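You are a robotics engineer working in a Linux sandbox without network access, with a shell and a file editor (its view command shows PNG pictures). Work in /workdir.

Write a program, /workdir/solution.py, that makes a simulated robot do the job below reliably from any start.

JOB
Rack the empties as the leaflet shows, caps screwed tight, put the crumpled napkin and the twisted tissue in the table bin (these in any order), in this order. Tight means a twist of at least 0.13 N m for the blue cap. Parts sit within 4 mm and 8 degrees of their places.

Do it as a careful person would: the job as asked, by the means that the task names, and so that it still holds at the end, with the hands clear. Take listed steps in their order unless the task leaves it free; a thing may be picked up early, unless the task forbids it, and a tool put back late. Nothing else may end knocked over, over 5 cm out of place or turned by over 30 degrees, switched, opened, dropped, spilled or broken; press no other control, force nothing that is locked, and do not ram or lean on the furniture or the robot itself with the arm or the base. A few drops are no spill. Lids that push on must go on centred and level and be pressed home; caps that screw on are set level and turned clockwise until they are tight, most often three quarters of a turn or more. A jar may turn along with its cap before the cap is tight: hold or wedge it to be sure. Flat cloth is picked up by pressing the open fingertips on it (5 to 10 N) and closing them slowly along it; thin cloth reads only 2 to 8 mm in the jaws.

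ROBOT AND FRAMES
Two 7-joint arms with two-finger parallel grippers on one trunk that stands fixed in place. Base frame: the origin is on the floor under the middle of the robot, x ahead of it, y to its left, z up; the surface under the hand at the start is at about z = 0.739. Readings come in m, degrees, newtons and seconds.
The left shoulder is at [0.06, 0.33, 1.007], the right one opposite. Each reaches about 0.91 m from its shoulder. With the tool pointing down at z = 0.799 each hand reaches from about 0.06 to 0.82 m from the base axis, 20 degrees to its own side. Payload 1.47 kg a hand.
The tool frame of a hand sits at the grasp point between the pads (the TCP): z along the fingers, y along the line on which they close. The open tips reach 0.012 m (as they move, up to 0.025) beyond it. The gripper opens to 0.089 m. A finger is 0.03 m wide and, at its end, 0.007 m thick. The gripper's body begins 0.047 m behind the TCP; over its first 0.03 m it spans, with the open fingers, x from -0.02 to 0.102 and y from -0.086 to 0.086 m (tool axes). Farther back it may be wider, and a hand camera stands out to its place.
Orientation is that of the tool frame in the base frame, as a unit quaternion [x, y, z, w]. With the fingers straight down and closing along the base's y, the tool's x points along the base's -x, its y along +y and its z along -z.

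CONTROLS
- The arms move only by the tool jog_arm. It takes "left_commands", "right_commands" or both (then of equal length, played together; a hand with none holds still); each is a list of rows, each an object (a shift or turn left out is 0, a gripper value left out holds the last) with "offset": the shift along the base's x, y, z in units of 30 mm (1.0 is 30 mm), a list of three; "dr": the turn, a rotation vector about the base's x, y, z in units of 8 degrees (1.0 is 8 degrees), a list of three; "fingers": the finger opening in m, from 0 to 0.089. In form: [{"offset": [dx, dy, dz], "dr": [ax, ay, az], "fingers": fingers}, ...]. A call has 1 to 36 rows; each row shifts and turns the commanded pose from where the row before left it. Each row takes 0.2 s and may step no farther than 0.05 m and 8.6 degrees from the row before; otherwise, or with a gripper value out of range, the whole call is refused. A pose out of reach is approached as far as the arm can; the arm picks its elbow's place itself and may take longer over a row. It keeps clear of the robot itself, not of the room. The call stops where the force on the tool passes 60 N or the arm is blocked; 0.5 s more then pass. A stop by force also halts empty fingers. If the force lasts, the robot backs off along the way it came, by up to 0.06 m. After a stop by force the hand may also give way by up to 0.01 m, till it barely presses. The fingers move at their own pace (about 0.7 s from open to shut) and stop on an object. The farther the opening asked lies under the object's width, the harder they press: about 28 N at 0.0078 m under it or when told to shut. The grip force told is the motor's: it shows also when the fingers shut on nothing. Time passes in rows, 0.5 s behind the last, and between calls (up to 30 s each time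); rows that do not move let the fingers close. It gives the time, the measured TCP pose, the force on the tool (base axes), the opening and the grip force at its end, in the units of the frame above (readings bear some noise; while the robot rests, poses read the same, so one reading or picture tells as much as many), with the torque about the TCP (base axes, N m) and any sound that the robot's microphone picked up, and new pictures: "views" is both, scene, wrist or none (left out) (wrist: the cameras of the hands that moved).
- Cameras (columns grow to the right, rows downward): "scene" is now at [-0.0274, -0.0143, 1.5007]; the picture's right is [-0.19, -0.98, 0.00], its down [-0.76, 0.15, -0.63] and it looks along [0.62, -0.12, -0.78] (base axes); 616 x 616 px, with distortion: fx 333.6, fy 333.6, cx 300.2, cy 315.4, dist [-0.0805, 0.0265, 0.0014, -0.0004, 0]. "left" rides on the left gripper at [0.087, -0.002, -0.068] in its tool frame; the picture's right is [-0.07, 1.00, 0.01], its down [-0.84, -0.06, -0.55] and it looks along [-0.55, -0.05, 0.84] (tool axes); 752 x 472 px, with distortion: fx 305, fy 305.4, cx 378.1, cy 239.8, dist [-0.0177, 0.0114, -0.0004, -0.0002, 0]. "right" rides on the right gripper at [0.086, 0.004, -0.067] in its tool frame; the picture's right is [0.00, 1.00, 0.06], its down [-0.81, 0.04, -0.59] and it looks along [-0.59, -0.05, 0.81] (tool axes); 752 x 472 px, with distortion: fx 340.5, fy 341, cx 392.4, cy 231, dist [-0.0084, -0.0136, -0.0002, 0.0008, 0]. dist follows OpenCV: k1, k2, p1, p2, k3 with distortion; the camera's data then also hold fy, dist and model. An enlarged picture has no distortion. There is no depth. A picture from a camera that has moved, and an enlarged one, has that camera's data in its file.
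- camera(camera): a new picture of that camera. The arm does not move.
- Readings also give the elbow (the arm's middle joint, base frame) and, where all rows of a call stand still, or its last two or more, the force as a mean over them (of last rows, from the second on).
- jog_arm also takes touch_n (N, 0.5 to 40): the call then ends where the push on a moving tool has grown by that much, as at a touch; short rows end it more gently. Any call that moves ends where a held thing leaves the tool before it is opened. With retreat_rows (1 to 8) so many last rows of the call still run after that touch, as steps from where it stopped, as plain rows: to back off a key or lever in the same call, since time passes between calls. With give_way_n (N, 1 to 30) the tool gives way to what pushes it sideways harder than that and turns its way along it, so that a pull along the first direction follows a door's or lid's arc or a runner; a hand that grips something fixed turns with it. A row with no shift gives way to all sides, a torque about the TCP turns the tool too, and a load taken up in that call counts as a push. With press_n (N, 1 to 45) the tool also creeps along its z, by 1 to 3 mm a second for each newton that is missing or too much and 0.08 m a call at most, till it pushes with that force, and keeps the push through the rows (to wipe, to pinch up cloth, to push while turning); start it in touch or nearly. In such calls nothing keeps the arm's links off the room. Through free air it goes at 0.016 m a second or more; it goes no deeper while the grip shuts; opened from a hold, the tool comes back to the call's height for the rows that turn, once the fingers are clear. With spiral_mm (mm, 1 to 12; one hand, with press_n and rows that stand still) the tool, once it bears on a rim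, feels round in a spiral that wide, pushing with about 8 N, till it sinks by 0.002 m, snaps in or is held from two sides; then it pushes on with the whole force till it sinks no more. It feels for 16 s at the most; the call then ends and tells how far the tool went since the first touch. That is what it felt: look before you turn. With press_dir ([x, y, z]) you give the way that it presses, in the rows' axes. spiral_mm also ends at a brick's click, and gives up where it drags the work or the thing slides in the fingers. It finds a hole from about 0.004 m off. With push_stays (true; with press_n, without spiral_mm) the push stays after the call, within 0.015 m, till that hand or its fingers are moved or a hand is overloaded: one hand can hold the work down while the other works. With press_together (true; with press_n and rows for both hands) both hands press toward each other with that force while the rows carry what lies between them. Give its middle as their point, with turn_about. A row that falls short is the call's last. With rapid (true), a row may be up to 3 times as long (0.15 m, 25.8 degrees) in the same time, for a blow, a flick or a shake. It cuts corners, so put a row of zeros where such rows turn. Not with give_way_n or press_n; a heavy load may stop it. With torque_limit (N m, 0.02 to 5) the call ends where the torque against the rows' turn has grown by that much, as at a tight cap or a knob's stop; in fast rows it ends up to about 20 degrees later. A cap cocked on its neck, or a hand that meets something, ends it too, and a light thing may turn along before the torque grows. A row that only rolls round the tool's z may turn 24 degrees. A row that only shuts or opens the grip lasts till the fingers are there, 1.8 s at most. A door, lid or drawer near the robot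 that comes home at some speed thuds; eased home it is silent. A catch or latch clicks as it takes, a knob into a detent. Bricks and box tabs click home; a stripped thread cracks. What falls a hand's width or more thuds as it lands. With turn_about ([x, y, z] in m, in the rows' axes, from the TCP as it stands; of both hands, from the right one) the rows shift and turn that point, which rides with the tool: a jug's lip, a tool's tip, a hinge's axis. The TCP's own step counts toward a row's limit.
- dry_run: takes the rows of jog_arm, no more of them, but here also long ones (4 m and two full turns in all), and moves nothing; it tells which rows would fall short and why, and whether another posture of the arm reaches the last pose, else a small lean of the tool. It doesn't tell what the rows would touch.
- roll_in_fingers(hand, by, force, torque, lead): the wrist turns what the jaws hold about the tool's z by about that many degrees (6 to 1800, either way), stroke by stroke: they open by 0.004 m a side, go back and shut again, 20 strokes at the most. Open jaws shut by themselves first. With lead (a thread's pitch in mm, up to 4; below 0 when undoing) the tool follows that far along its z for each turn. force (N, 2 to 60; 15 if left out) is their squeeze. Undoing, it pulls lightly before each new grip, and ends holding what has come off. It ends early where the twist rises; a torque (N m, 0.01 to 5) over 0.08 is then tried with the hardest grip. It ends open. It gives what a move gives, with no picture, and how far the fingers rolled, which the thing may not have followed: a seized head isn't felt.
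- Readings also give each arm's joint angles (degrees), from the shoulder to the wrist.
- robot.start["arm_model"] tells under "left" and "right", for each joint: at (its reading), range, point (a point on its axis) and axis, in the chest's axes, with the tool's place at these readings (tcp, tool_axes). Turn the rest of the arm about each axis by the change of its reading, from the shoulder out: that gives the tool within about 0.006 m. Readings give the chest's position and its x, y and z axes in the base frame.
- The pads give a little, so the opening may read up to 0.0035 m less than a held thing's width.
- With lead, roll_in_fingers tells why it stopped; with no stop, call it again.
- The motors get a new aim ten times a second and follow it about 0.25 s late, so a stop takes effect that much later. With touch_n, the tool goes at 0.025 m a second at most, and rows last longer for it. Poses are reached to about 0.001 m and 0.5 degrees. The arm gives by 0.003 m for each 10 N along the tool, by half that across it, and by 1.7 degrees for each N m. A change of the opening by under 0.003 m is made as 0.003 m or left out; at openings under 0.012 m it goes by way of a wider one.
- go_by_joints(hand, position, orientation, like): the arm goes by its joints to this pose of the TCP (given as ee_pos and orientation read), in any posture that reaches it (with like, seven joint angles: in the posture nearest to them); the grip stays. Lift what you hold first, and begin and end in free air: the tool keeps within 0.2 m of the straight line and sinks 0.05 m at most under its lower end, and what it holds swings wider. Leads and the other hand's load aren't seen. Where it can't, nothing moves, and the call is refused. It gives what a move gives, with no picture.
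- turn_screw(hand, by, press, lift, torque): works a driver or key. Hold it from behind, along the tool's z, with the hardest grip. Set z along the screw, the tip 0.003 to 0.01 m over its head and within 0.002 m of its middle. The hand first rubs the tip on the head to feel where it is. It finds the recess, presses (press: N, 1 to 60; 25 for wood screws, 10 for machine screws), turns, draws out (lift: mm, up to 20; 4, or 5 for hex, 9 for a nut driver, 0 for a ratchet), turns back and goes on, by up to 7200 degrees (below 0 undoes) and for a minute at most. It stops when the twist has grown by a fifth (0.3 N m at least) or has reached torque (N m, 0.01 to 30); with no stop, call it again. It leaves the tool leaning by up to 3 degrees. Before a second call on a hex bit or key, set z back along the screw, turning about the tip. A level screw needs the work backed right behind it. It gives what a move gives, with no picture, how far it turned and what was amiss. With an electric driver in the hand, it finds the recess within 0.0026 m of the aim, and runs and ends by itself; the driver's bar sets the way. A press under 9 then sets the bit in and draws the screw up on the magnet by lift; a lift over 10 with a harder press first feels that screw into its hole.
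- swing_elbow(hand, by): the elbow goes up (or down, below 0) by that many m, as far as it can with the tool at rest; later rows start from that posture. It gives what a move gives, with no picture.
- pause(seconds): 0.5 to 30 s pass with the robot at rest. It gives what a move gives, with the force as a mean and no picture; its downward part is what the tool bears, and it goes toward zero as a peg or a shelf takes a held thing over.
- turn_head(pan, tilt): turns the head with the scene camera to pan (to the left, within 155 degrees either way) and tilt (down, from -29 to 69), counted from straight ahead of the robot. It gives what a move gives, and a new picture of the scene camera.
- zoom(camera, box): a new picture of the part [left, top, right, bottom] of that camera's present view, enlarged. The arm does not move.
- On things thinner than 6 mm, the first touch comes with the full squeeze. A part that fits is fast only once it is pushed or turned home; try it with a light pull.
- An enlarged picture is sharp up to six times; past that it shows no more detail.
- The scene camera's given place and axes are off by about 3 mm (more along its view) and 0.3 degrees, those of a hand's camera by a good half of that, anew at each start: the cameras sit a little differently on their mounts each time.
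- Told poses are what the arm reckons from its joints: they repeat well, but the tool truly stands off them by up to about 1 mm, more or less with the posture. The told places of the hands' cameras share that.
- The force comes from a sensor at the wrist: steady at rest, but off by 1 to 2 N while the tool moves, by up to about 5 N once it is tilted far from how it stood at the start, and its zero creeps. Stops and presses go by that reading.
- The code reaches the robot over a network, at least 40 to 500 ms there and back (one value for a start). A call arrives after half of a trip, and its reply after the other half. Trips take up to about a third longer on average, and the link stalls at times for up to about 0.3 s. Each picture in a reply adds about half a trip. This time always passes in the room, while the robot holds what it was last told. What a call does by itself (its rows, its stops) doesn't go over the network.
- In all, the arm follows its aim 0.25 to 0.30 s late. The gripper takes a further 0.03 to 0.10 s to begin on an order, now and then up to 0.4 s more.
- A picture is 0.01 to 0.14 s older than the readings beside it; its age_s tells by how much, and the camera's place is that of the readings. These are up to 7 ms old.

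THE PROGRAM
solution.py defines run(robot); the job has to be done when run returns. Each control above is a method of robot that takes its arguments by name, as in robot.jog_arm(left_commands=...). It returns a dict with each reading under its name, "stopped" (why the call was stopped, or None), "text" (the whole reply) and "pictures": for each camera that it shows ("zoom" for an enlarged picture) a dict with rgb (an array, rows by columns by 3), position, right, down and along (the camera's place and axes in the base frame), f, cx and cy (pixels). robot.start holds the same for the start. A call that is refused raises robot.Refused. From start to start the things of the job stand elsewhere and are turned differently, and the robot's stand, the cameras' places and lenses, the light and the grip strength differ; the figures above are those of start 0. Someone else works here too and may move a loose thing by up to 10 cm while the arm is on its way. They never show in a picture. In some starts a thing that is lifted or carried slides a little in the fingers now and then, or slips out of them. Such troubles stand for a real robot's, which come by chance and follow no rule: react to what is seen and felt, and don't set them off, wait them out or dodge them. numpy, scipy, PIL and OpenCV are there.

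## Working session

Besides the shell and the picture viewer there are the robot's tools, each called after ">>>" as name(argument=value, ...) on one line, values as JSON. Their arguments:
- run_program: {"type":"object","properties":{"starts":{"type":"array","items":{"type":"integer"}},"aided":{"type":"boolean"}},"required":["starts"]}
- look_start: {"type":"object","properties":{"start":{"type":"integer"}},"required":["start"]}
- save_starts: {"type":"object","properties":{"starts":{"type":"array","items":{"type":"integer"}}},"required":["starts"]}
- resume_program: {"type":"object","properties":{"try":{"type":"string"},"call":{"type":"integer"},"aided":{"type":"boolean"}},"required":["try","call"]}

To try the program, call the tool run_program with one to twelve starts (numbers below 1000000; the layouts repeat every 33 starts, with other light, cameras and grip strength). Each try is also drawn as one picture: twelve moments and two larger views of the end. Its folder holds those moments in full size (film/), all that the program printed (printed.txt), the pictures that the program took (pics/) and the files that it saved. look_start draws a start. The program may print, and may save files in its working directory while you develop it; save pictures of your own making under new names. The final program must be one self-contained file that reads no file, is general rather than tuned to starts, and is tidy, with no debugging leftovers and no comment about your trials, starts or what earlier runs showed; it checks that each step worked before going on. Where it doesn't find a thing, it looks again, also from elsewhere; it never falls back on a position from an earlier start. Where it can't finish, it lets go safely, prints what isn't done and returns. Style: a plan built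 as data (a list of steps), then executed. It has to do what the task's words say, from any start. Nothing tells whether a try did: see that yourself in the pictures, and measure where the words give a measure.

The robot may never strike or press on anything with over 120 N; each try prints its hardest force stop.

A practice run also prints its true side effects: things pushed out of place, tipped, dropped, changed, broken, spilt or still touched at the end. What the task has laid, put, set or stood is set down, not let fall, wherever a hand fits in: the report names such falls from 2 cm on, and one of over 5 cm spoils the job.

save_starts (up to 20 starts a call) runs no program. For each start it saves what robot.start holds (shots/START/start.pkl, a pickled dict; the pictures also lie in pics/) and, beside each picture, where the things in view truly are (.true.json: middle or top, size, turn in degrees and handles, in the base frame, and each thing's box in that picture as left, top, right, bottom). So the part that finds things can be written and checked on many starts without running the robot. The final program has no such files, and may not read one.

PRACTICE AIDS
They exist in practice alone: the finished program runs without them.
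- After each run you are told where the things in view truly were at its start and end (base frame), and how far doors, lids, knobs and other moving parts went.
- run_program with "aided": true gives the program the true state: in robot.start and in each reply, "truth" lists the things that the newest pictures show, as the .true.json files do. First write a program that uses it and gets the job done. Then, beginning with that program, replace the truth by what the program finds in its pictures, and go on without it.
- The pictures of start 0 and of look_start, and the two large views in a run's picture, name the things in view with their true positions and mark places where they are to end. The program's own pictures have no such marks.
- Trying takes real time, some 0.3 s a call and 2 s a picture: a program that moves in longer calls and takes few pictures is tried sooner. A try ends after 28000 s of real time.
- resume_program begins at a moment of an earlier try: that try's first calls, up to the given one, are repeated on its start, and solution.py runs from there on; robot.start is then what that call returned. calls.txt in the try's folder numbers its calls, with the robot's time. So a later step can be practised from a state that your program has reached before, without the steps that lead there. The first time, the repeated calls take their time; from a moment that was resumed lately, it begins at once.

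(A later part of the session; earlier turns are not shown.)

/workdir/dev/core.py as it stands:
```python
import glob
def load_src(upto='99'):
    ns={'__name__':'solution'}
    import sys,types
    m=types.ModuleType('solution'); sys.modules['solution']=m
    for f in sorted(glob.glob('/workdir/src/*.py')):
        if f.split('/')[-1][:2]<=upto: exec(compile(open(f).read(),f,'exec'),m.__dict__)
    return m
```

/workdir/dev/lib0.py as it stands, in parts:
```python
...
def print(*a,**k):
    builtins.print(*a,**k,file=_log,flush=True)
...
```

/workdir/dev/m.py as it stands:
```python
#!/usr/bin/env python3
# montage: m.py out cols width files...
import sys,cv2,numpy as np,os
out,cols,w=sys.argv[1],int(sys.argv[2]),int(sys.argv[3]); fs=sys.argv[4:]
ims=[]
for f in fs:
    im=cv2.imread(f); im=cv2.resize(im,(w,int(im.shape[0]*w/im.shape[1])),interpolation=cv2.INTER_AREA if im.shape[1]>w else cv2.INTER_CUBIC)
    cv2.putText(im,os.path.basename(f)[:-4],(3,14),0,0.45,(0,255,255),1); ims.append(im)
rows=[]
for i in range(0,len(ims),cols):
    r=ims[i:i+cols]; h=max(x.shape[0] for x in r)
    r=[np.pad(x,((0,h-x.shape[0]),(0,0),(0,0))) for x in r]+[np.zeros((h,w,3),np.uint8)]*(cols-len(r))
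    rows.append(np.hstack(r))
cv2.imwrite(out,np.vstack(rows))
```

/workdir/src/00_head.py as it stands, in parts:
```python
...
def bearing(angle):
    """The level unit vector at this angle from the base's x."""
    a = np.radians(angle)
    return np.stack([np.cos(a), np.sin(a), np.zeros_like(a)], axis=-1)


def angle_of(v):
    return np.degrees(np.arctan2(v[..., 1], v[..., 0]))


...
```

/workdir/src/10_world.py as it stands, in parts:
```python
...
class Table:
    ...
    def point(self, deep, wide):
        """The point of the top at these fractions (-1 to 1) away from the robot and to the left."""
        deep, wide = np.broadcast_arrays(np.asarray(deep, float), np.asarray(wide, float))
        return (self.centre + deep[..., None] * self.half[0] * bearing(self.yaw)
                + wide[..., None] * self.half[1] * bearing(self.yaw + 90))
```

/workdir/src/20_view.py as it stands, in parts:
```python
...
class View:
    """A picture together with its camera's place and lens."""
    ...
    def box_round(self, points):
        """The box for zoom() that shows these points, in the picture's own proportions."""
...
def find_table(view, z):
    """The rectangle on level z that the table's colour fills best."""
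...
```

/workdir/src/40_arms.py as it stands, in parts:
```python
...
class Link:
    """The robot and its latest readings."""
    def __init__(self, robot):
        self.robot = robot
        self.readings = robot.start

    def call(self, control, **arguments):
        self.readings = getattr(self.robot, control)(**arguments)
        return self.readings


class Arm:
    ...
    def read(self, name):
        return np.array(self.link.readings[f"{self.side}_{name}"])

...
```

View /workdir/out/a.png

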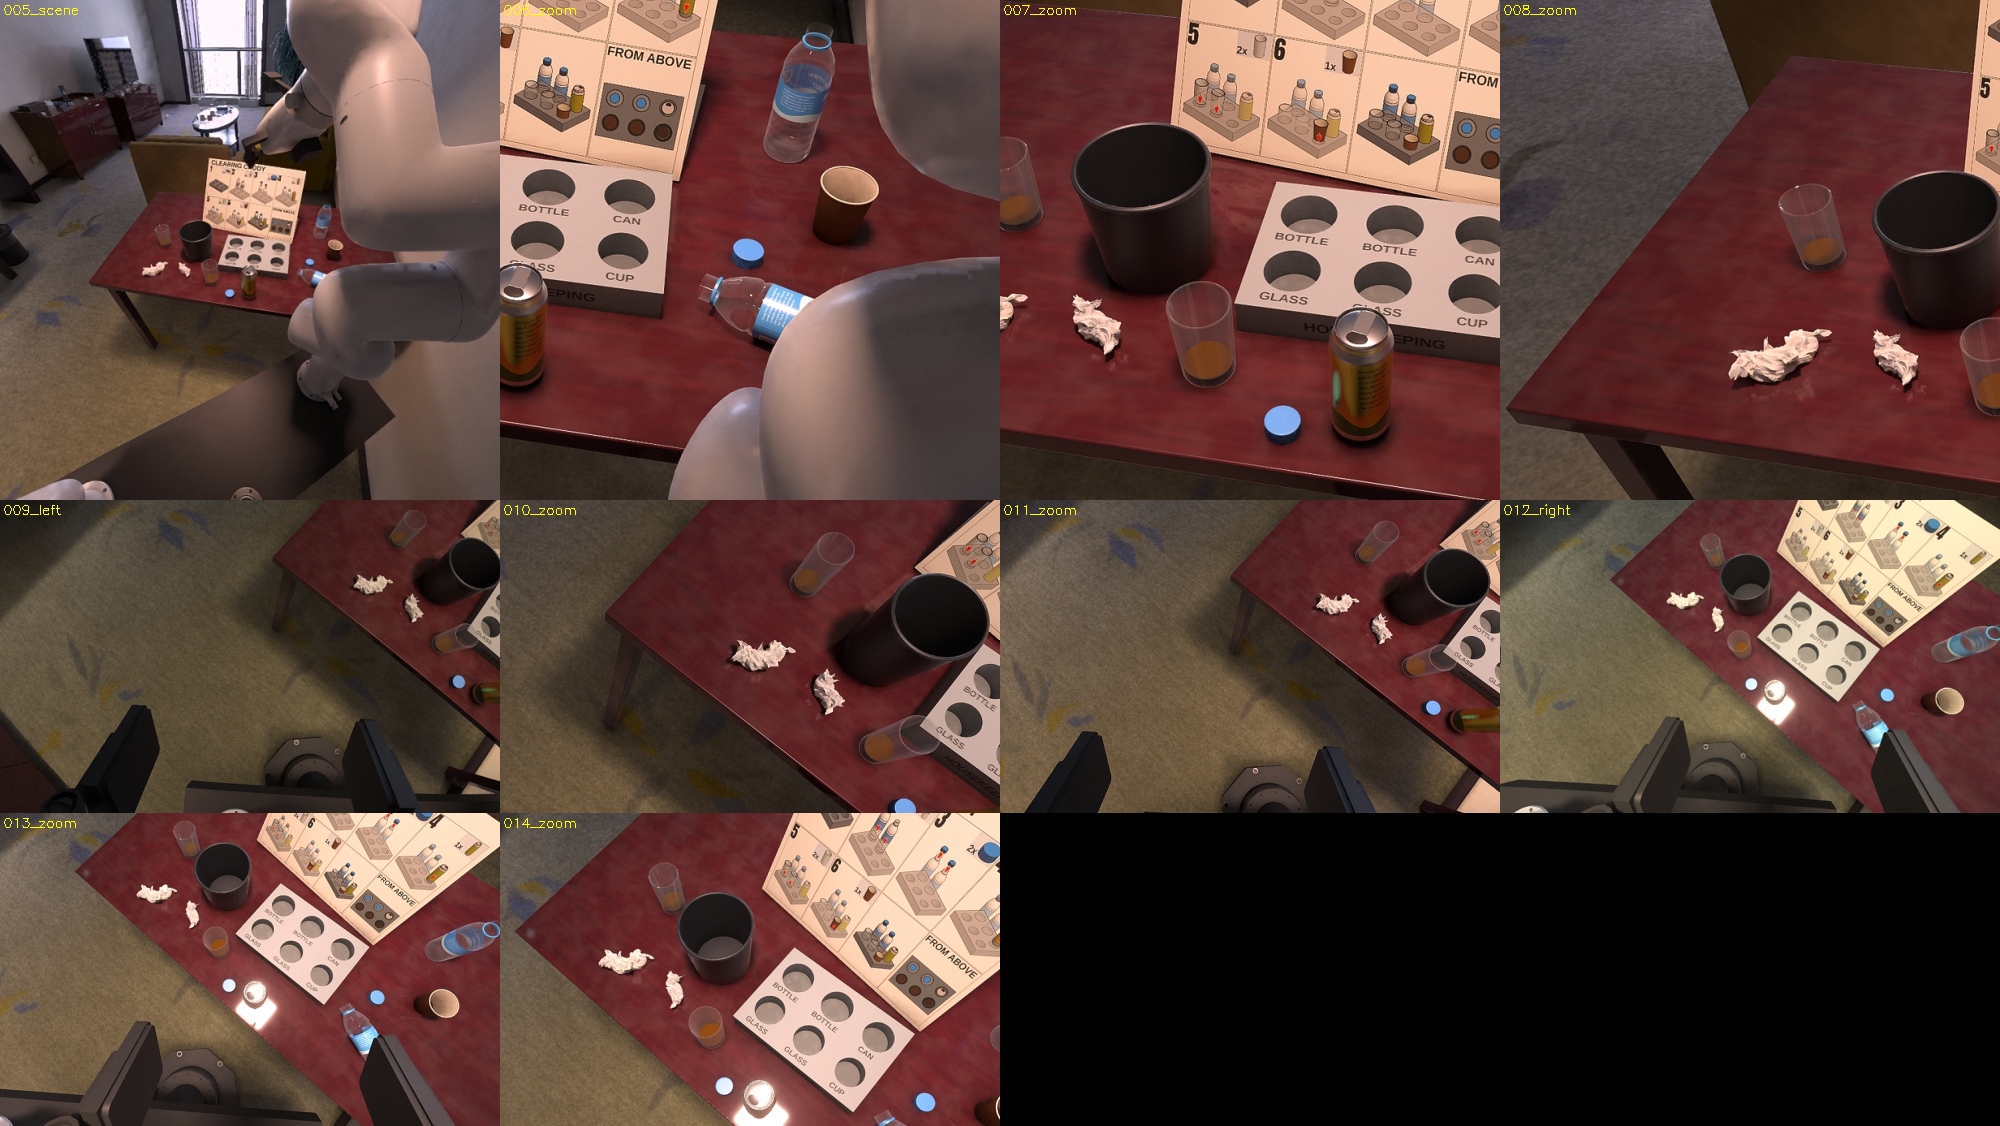

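```bash
cd /workdir
cat > solution.py <<'EOF'
import sys, pickle; sys.path.insert(0,'/workdir/dev')
from core import load_src
import lib0
from lib0 import print
import numpy as np
S=load_src()
def run(robot):
    link=S.Link(robot); arms={h:S.Arm(link,h) for h in S.SIDES}
    rec={'views':[],'truth':[]}
    def both(paths):
        rows={h:arms[h].rows(paths[h],0.04,8) for h in arms}; n=max(map(len,rows.values()))
        for i in range(0,n,36):
            r=link.call('jog_arm',**{h+'_commands':(rows[h]+[{}]*n)[i:min(n,i+36)] for h in arms})
        for h in arms: print(h,r['clock'],r[h+'_joint angles'],r[h+'_ee_pos'],r[h+'_elbow'],r['stopped'])
    paths={}
    for h,a in arms.items():
        p=a.pose; up=p.copy(); up[2]=1.14
        y=0.3 if h=='left' else -0.3
        paths[h]=[up,np.array([0.40,y,1.18,0,0]),np.array([0.40,y,1.30,0,45])]
    both(paths)
    def shot(cam,box=None):
        r=link.call('camera',camera=cam) if box is None else link.call('zoom',camera=cam,box=box)
        p=r['pictures'][cam if box is None else 'zoom']; rec['views'].append((cam,box,p)); rec['truth'].append(r.get('truth'))
        return S.View(cam,p)
    v=shot('scene'); t=S.find_table(v,0.739); print(t)
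    for h in arms:
        away=t.point(-0.2,0.45 if h=='left' else -0.45)-S.SHOULDER[h]; az=S.angle_of(away); d=np.hypot(*away[:2])
        p=S.SHOULDER[h]+0.35*S.bearing(az)
        paths[h]=[np.array([p[0],p[1],1.30,az,27+np.degrees(np.arctan2(d-0.35,0.68))])]
    both(paths)
    for h in arms:
        r=link.call('swing_elbow',hand=h,by=0.2); print(h,r['clock'],r[h+'_joint angles'],r[h+'_elbow'])
    def tile(v,w0,w1):
        pts=t.point([-1,-1,.6,.6],[w0,w1,w0,w1]); pts=np.vstack([pts,pts[2:]+[0,0,0.12]])
        shot(v.camera,v.box_round(pts))
    v=shot('scene')
    for w in ((-1,-.3),(-.35,.35),(.3,1)): tile(v,*w)
    for h,ws in (('left',((-.25,.9),)),('right',((-.9,.25),))):
        v=shot(h)
        for w in ws: tile(v,*w)
    rec['readings']={k:v for k,v in link.readings.items() if k!='pictures'}
    rec['start_truth']=robot.start.get('truth')
    pickle.dump(rec,open('survey.pkl','wb'))
EOF
```

```text
(no output)
```

>>> run_program(starts=[33,13,42,6], aided=true)

```text
start 33: the program crashed; ended at 8 s after 2 calls; force stops 0; side effects: none; picture: runs/012_start33/film.png
truly, at the start (base frame, m): drained bottle middle [0.659, -0.593, 0.826], turned -93.0 degrees; drained bottle middle [0.528, -0.457, 0.765], turned 178.0 degrees; drained can middle [0.439, -0.288, 0.807], turned -79.0 degrees; used tumbler middle [0.643, 0.282, 0.784], turned 72.0 degrees; used tumbler middle [0.659, -0.391, 0.784], turned 79.0 degrees; paper cup middle [0.818, 0.302, 0.776], turned 97.0 degrees; blue cap middle [0.513, -0.587, 0.747], turned 82.0 degrees; blue cap middle [0.474, -0.07, 0.747], turned -14.0 degrees; crumpled napkin middle [0.488, 0.242, 0.753]; twisted tissue middle [0.511, 0.12, 0.751]; table bin middle [0.687, 0.074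, 0.803], turned 106.0 degrees; clearing caddy middle [0.649, -0.161, 0.759], turned -89.0 degrees
truly, at the end (base frame, m): drained bottle middle [0.659, -0.593, 0.826], turned -93.0 degrees; drained bottle middle [0.528, -0.457, 0.765], turned 178.0 degrees; drained can middle [0.439, -0.288, 0.807], turned -79.0 degrees; used tumbler middle [0.643, 0.282, 0.784], turned 72.0 degrees; used tumbler middle [0.659, -0.391, 0.784], turned 79.0 degrees; paper cup middle [0.818, 0.302, 0.776], turned 97.0 degrees; blue cap middle [0.513, -0.587, 0.747], turned 82.0 degrees; blue cap middle [0.474, -0.07, 0.747], turned -14.0 degrees; crumpled napkin middle [0.488, 0.242, 0.753]; twisted tissue middle [0.511, 0.12, 0.751]
Traceback (most recent call last):
  File "solution.py", line 30, in run
    both(paths)
    ~~~~^^^^^^^
  File "solution.py", line 11, in both
    rows={h:arms[h].rows(paths[h],0.04,8) for h in arms}; n=max(map(len,rows.values()))
            ~~~~~~~~~~~~^^^^^^^^^^^^^^^^^
  File "/workdir/src/40_arms.py", line 43, in rows
    here, axes, rows = self.pose, self.axes, []
                       ^^^^^^^^^
  File "/workdir/src/40_arms.py", line 36, in pose
    place, axes = self.read("ee_pos"), self.axes
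                  ~~~~~~~~~^^^^^^^^^^
  File "/workdir/src/40_arms.py", line 27, in read
    return np.array(self.link.readings[f"{self.side}_{name}"])
                    ~~~~~~~~~~~~~~~~~~^^^^^^^^^^^^^^^^^^^^^^^
KeyError: 'left_ee_pos'

start 13: the program crashed; ended at 7 s after 2 calls; force stops 0; side effects: none; picture: runs/012_start13/film.png
truly, at the start (base frame, m): drained bottle middle [0.583, -0.762, 0.835], turned -20.0 degrees; drained bottle middle [0.354, -0.562, 0.772], turned 127.0 degrees; drained can middle [0.441, -0.296, 0.815], turned 42.0 degrees; used tumbler middle [0.571, -0.197, 0.791], turned 131.0 degrees; used tumbler middle [0.875, -0.089, 0.791], turned 101.0 degrees; paper cup middle [0.442, -0.714, 0.783], turned -34.0 degrees; blue cap middle [0.469, -0.229, 0.753], turned 132.0 degrees; blue cap middle [0.455, -0.6, 0.753], turned -61.0 degrees; crumpled napkin middle [0.721, -0.003, 0.759]; twisted tissue middle [0.665, -0.114, 0.757]; clearing caddy middle [0.589, -0.409, 0.766], turned -128.0 degrees; table bin middle [0.739, -0.208, 0.811], turned 79.0 degrees; leaflet middle [0.826, -0.518, 0.888], turned -135.0 degrees
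truly, at the end (base frame, m): drained bottle middle [0.583, -0.762, 0.835], turned -20.0 degrees; drained bottle middle [0.354, -0.562, 0.772], turned 127.0 degrees; drained can middle [0.441, -0.296, 0.815], turned 42.0 degrees; used tumbler middle [0.571, -0.197, 0.791], turned 131.0 degrees; used tumbler middle [0.875, -0.089, 0.791], turned 101.0 degrees; paper cup middle [0.442, -0.714, 0.783], turned -34.0 degrees; blue cap middle [0.469, -0.229, 0.753], turned 132.0 degrees; blue cap middle [0.455, -0.6, 0.753], turned -61.0 degrees; crumpled napkin middle [0.721, -0.003, 0.759]; table bin top [0.739, -0.208, 0.751], turned 79.0 degrees; twisted tissue middle [0.665, -0.114, 0.757]
Traceback (most recent call last):
  File "solution.py", line 30, in run
    both(paths)
    ~~~~^^^^^^^
  File "solution.py", line 11, in both
    rows={h:arms[h].rows(paths[h],0.04,8) for h in arms}; n=max(map(len,rows.values()))
            ~~~~~~~~~~~~^^^^^^^^^^^^^^^^^
  File "/workdir/src/40_arms.py", line 43, in rows
    here, axes, rows = self.pose, self.axes, []
                       ^^^^^^^^^
  File "/workdir/src/40_arms.py", line 36, in pose
    place, axes = self.read("ee_pos"), self.axes
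                  ~~~~~~~~~^^^^^^^^^^
  File "/workdir/src/40_arms.py", line 27, in read
    return np.array(self.link.readings[f"{self.side}_{name}"])
                    ~~~~~~~~~~~~~~~~~~^^^^^^^^^^^^^^^^^^^^^^^
KeyError: 'left_ee_pos'

start 42: the program crashed; ended at 8 s after 2 calls; force stops 0; side effects: none; picture: runs/012_start42/film.png
truly, at the start (base frame, m): drained bottle middle [0.529, 0.065, 0.818], turned -1.0 degrees; drained bottle middle [0.612, -0.216, 0.759], turned -172.0 degrees; drained can middle [0.713, -0.132, 0.8], turned -44.0 degrees; used tumbler middle [0.68, 0.565, 0.777], turned -126.0 degrees; used tumbler middle [0.501, 0.268, 0.777], turned -1.0 degrees; paper cup middle [0.87, -0.194, 0.77], turned -29.0 degrees; blue cap middle [0.501, 0.201, 0.742], turned 8.0 degrees; blue cap middle [0.458, 0.163, 0.742], turned 25.0 degrees; crumpled napkin middle [0.485, 0.479, 0.748]; twisted tissue middle [0.527, 0.362, 0.746]; table bin middle [0.664, 0.375, 0.797], turned -169.0 degrees; clearing caddy middle [0.691, 0.126, 0.754], turned -73.0 degrees
truly, at the end (base frame, m): drained bottle middle [0.529, 0.065, 0.818], turned -1.0 degrees; drained bottle middle [0.612, -0.216, 0.759], turned -172.0 degrees; drained can middle [0.713, -0.132, 0.8], turned -44.0 degrees; used tumbler middle [0.68, 0.565, 0.777], turned -126.0 degrees; used tumbler middle [0.501, 0.268, 0.777], turned -1.0 degrees; paper cup middle [0.87, -0.194, 0.77], turned -29.0 degrees; blue cap middle [0.501, 0.201, 0.742], turned 8.0 degrees; blue cap middle [0.458, 0.163, 0.742], turned 25.0 degrees; crumpled napkin middle [0.485, 0.479, 0.748]; twisted tissue middle [0.527, 0.362, 0.746]
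Traceback (most recent call last):
  File "solution.py", line 30, in run
    both(paths)
    ~~~~^^^^^^^
  File "solution.py", line 11, in both
    rows={h:arms[h].rows(paths[h],0.04,8) for h in arms}; n=max(map(len,rows.values()))
            ~~~~~~~~~~~~^^^^^^^^^^^^^^^^^
  File "/workdir/src/40_arms.py", line 43, in rows
    here, axes, rows = self.pose, self.axes, []
                       ^^^^^^^^^
  File "/workdir/src/40_arms.py", line 36, in pose
    place, axes = self.read("ee_pos"), self.axes
                  ~~~~~~~~~^^^^^^^^^^
  File "/workdir/src/40_arms.py", line 27, in read
    return np.array(self.link.readings[f"{self.side}_{name}"])
                    ~~~~~~~~~~~~~~~~~~^^^^^^^^^^^^^^^^^^^^^^^
KeyError: 'left_ee_pos'

start 6: the program crashed; ended at 7 s after 2 calls; force stops 0; side effects: none; picture: runs/012_start6/film.png
truly, at the start (base frame, m): drained bottle middle [0.827, -0.21, 0.817], turned -83.0 degrees; drained bottle middle [0.589, -0.251, 0.76], turned 176.0 degrees; drained can middle [0.747, -0.129, 0.799], turned 95.0 degrees; used tumbler middle [0.662, 0.471, 0.777], turned 73.0 degrees; used tumbler middle [0.528, -0.055, 0.777], turned -115.0 degrees; paper cup middle [0.705, -0.228, 0.77], turned -87.0 degrees; blue cap middle [0.504, 0.056, 0.743], turned -142.0 degrees; blue cap middle [0.463, 0.207, 0.743], turned 17.0 degrees; crumpled napkin middle [0.465, 0.46, 0.749]; twisted tissue middle [0.511, 0.344, 0.747]; clearing caddy middle [0.678, 0.114, 0.755], turned -109.0 degrees; table bin middle [0.679, 0.351, 0.796], turned 175.0 degrees
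truly, at the end (base frame, m): drained bottle middle [0.827, -0.21, 0.817], turned -83.0 degrees; drained bottle middle [0.589, -0.251, 0.76], turned 176.0 degrees; drained can middle [0.747, -0.129, 0.799], turned 95.0 degrees; used tumbler middle [0.662, 0.471, 0.777], turned 73.0 degrees; used tumbler middle [0.528, -0.055, 0.777], turned -115.0 degrees; paper cup middle [0.705, -0.228, 0.77], turned -87.0 degrees; blue cap middle [0.504, 0.056, 0.743], turned -142.0 degrees; blue cap middle [0.463, 0.207, 0.743], turned 17.0 degrees; crumpled napkin middle [0.465, 0.46, 0.749]; twisted tissue middle [0.511, 0.344, 0.747]
Traceback (most recent call last):
  File "solution.py", line 30, in run
    both(paths)
    ~~~~^^^^^^^
  File "solution.py", line 11, in both
    rows={h:arms[h].rows(paths[h],0.04,8) for h in arms}; n=max(map(len,rows.values()))
            ~~~~~~~~~~~~^^^^^^^^^^^^^^^^^
  File "/workdir/src/40_arms.py", line 43, in rows
    here, axes, rows = self.pose, self.axes, []
                       ^^^^^^^^^
  File "/workdir/src/40_arms.py", line 36, in pose
    place, axes = self.read("ee_pos"), self.axes
                  ~~~~~~~~~^^^^^^^^^^
  File "/workdir/src/40_arms.py", line 27, in read
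    return np.array(self.link.readings[f"{self.side}_{name}"])
                    ~~~~~~~~~~~~~~~~~~^^^^^^^^^^^^^^^^^^^^^^^
KeyError: 'left_ee_pos'
```

```bash
cd /workdir && python3 - <<'EOF'
import re
p='src/40_arms.py'; s=open(p).read()
s=s.replace("self.readings = robot.start\n","self.readings = dict(robot.start)\n").replace("""        self.readings = getattr(self.robot, control)(**arguments)
        return self.readings""","""        reply = getattr(self.robot, control)(**arguments)
        self.readings.update(reply)
        return reply""")
open(p,'w').write(s)
EOF
cat runs/012_start*/log.txt; rm -rf runs/012_*
```

```text
left 7.2 [-1.1, -49.3, 4.2, 120.7, 1.2, 63.5, 3.1] [0.4003, 0.3002, 1.2991] [-0.128, 0.323, 1.2379] None
right 7.2 [-26.7, -52.2, 13.9, 119.7, 22.2, 67.7, -14.1] [0.4002, -0.301, 1.2986] [-0.1131, -0.2289, 1.2269] None
Table(centre=array([ 0.70115005, -0.43374001,  0.739     ]), yaw=np.float64(-38.11707585321576), half=array([0.355, 0.605]))
left 7.1 [51.9, -53.1, -15.3, 118.0, -39.4, 76.4, 34.7] [0.4009, 0.2976, 1.2993] [-0.055, 0.499, 1.2242] None
right 7.1 [28.3, -49.9, -7.7, 119.9, -22.4, 67.5, 21.9] [0.3998, -0.2995, 1.2986] [-0.104, -0.427, 1.2361] None
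Table(centre=array([ 0.74626775, -0.14167387,  0.739     ]), yaw=np.float64(-1.17290720339909), half=array([0.36, 0.65]))
left 7.2 [25.7, -49.6, -6.8, 119.7, -20.0, 67.1, 19.8] [0.399, 0.2986, 1.2989] [-0.1082, 0.4179, 1.2371] None
right 7.2 [3.4, -49.2, 2.4, 120.7, -2.4, 63.6, 6.3] [0.3998, -0.2992, 1.2993] [-0.1268, -0.3392, 1.2379] None
Table(centre=array([0.77730436, 0.14248294, 0.739     ]), yaw=np.float64(8.856613123903882), half=array([0.355, 0.64 ]))
left 7.2 [11.7, -48.8, -1.1, 120.3, -9.4, 64.3, 11.6] [0.4004, 0.2997, 1.2992] [-0.1221, 0.3689, 1.2389] None
right 7.2 [1.5, -49.0, 3.2, 120.6, -1.0, 63.7, 4.9] [0.4005, -0.2997, 1.2983] [-0.1271, -0.332, 1.2391] None
Table(centre=array([0.77254995, 0.13065955, 0.739     ]), yaw=np.float64(10.976521131112358), half=array([0.36 , 0.635]))
```

>>> run_program(starts=[13,42], aided=true)

```text
start 13: the program ran to its end; ended at 14 s after 13 calls; force stops 0; side effects: none; picture: runs/013_start13/film.png
truly, at the start (base frame, m): drained bottle middle [0.583, -0.762, 0.835], turned -20.0 degrees; drained bottle middle [0.354, -0.562, 0.772], turned 127.0 degrees; drained can middle [0.441, -0.296, 0.815], turned 42.0 degrees; used tumbler middle [0.571, -0.197, 0.791], turned 131.0 degrees; used tumbler middle [0.875, -0.089, 0.791], turned 101.0 degrees; paper cup middle [0.442, -0.714, 0.783], turned -34.0 degrees; blue cap middle [0.469, -0.229, 0.753], turned 132.0 degrees; blue cap middle [0.455, -0.6, 0.753], turned -61.0 degrees; crumpled napkin middle [0.721, -0.003, 0.759]; twisted tissue middle [0.665, -0.114, 0.757]; clearing caddy middle [0.589, -0.409, 0.766], turned -128.0 degrees; table bin middle [0.739, -0.208, 0.811], turned 79.0 degrees; leaflet middle [0.826,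 -0.518, 0.888], turned -135.0 degrees
truly, at the end (base frame, m): drained bottle middle [0.583, -0.762, 0.835], turned -20.0 degrees; drained bottle middle [0.354, -0.562, 0.772], turned 127.0 degrees; drained can middle [0.441, -0.296, 0.815], turned 42.0 degrees; used tumbler middle [0.571, -0.197, 0.791], turned 131.0 degrees; used tumbler middle [0.875, -0.089, 0.791], turned 101.0 degrees; paper cup middle [0.442, -0.714, 0.783], turned -34.0 degrees; blue cap middle [0.469, -0.229, 0.753], turned 132.0 degrees; blue cap middle [0.455, -0.6, 0.753], turned -61.0 degrees; crumpled napkin middle [0.721, -0.003, 0.759]; twisted tissue middle [0.665, -0.114, 0.757]

start 42: the program ran to its end; ended at 17 s after 13 calls; force stops 0; side effects: none; picture: runs/013_start42/film.png
truly, at the start (base frame, m): drained bottle middle [0.529, 0.065, 0.818], turned -1.0 degrees; drained bottle middle [0.612, -0.216, 0.759], turned -172.0 degrees; drained can middle [0.713, -0.132, 0.8], turned -44.0 degrees; used tumbler middle [0.68, 0.565, 0.777], turned -126.0 degrees; used tumbler middle [0.501, 0.268, 0.777], turned -1.0 degrees; paper cup middle [0.87, -0.194, 0.77], turned -29.0 degrees; blue cap middle [0.501, 0.201, 0.742], turned 8.0 degrees; blue cap middle [0.458, 0.163, 0.742], turned 25.0 degrees; crumpled napkin middle [0.485, 0.479, 0.748]; twisted tissue middle [0.527, 0.362, 0.746]; table bin middle [0.664, 0.375, 0.797], turned -169.0 degrees; clearing caddy middle [0.691, 0.126, 0.754], turned -73.0 degrees
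truly, at the end (base frame, m): drained bottle middle [0.529, 0.065, 0.818], turned -1.0 degrees; drained bottle middle [0.612, -0.216, 0.759], turned -172.0 degrees; drained can middle [0.713, -0.132, 0.8], turned -44.0 degrees; used tumbler middle [0.68, 0.565, 0.777], turned -126.0 degrees; used tumbler middle [0.501, 0.268, 0.777], turned -1.0 degrees; paper cup middle [0.87, -0.194, 0.77], turned -29.0 degrees; blue cap middle [0.501, 0.201, 0.742], turned 8.0 degrees; blue cap middle [0.458, 0.163, 0.742], turned 25.0 degrees; crumpled napkin middle [0.485, 0.479, 0.748]; table bin top [0.664, 0.375, 0.74], turned -169.0 degrees; twisted tissue middle [0.527, 0.362, 0.746]
```

```bash
cd /workdir && cat runs/013*/log.txt; python3 dev/m.py out/a.png 5 400 $(for r in runs/013*; do ls $r/pics/*.png | tail -n +5 | grep -v '00[789]_zoom' ; done)
```

```text
left 7.2 [-1.1, -49.3, 4.2, 120.7, 1.2, 63.5, 3.1] [0.4003, 0.3002, 1.2991] [-0.128, 0.323, 1.2379] None
right 7.2 [-26.7, -52.2, 13.9, 119.7, 22.2, 67.7, -14.1] [0.4002, -0.301, 1.2986] [-0.1131, -0.2289, 1.2269] None
Table(centre=array([ 0.70115005, -0.43374001,  0.739     ]), yaw=np.float64(-38.11707585321576), half=array([0.355, 0.605]))
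left 10.6 [24.1, -61.3, 5.1, 140.7, 15.1, 35.0, -11.2] [0.3506, 0.1359, 1.3] [-0.1539, 0.4201, 1.1939] None
right 10.6 [-44.2, -43.8, 4.8, 114.1, 7.8, 70.1, -6.5] [0.3528, -0.5223, 1.3006] [-0.055, -0.212, 1.2549] None
left 11.6 [24.1, -61.3, 5.1, 140.7, 15.1, 35.0, -11.2] [-0.1539, 0.4201, 1.1939]
right 12.5 [-44.2, -43.8, 4.8, 114.1, 7.8, 70.1, -6.5] [-0.055, -0.212, 1.2549]
left 7.2 [25.7, -49.6, -6.8, 119.7, -20.0, 67.1, 19.8] [0.399, 0.2986, 1.2989] [-0.1082, 0.4179, 1.2371] None
right 7.2 [3.4, -49.2, 2.4, 120.7, -2.4, 63.6, 6.3] [0.3998, -0.2992, 1.2993] [-0.1268, -0.3392, 1.2379] None
Table(centre=array([0.77730436, 0.14248294, 0.739     ]), yaw=np.float64(8.856613123903882), half=array([0.355, 0.64 ]))
left 10.0 [21.3, -52.3, -12.3, 122.1, -25.5, 63.4, 19.5] [0.4061, 0.3808, 1.3006] [-0.1228, 0.413, 1.2269] None
right 10.0 [12.6, -54.8, 0.9, 130.5, 1.8, 49.2, -1.5] [0.3987, -0.2428, 1.2998] [-0.1442, -0.3751, 1.2191] None
left 11.4 [11.9, -51.0, -8.6, 122.7, -17.7, 60.8, 13.5] [-0.1291, 0.3778, 1.2319]
right 12.6 [12.6, -54.8, 0.8, 130.5, 1.8, 49.2, -1.6] [-0.1442, -0.3751, 1.2191]
```

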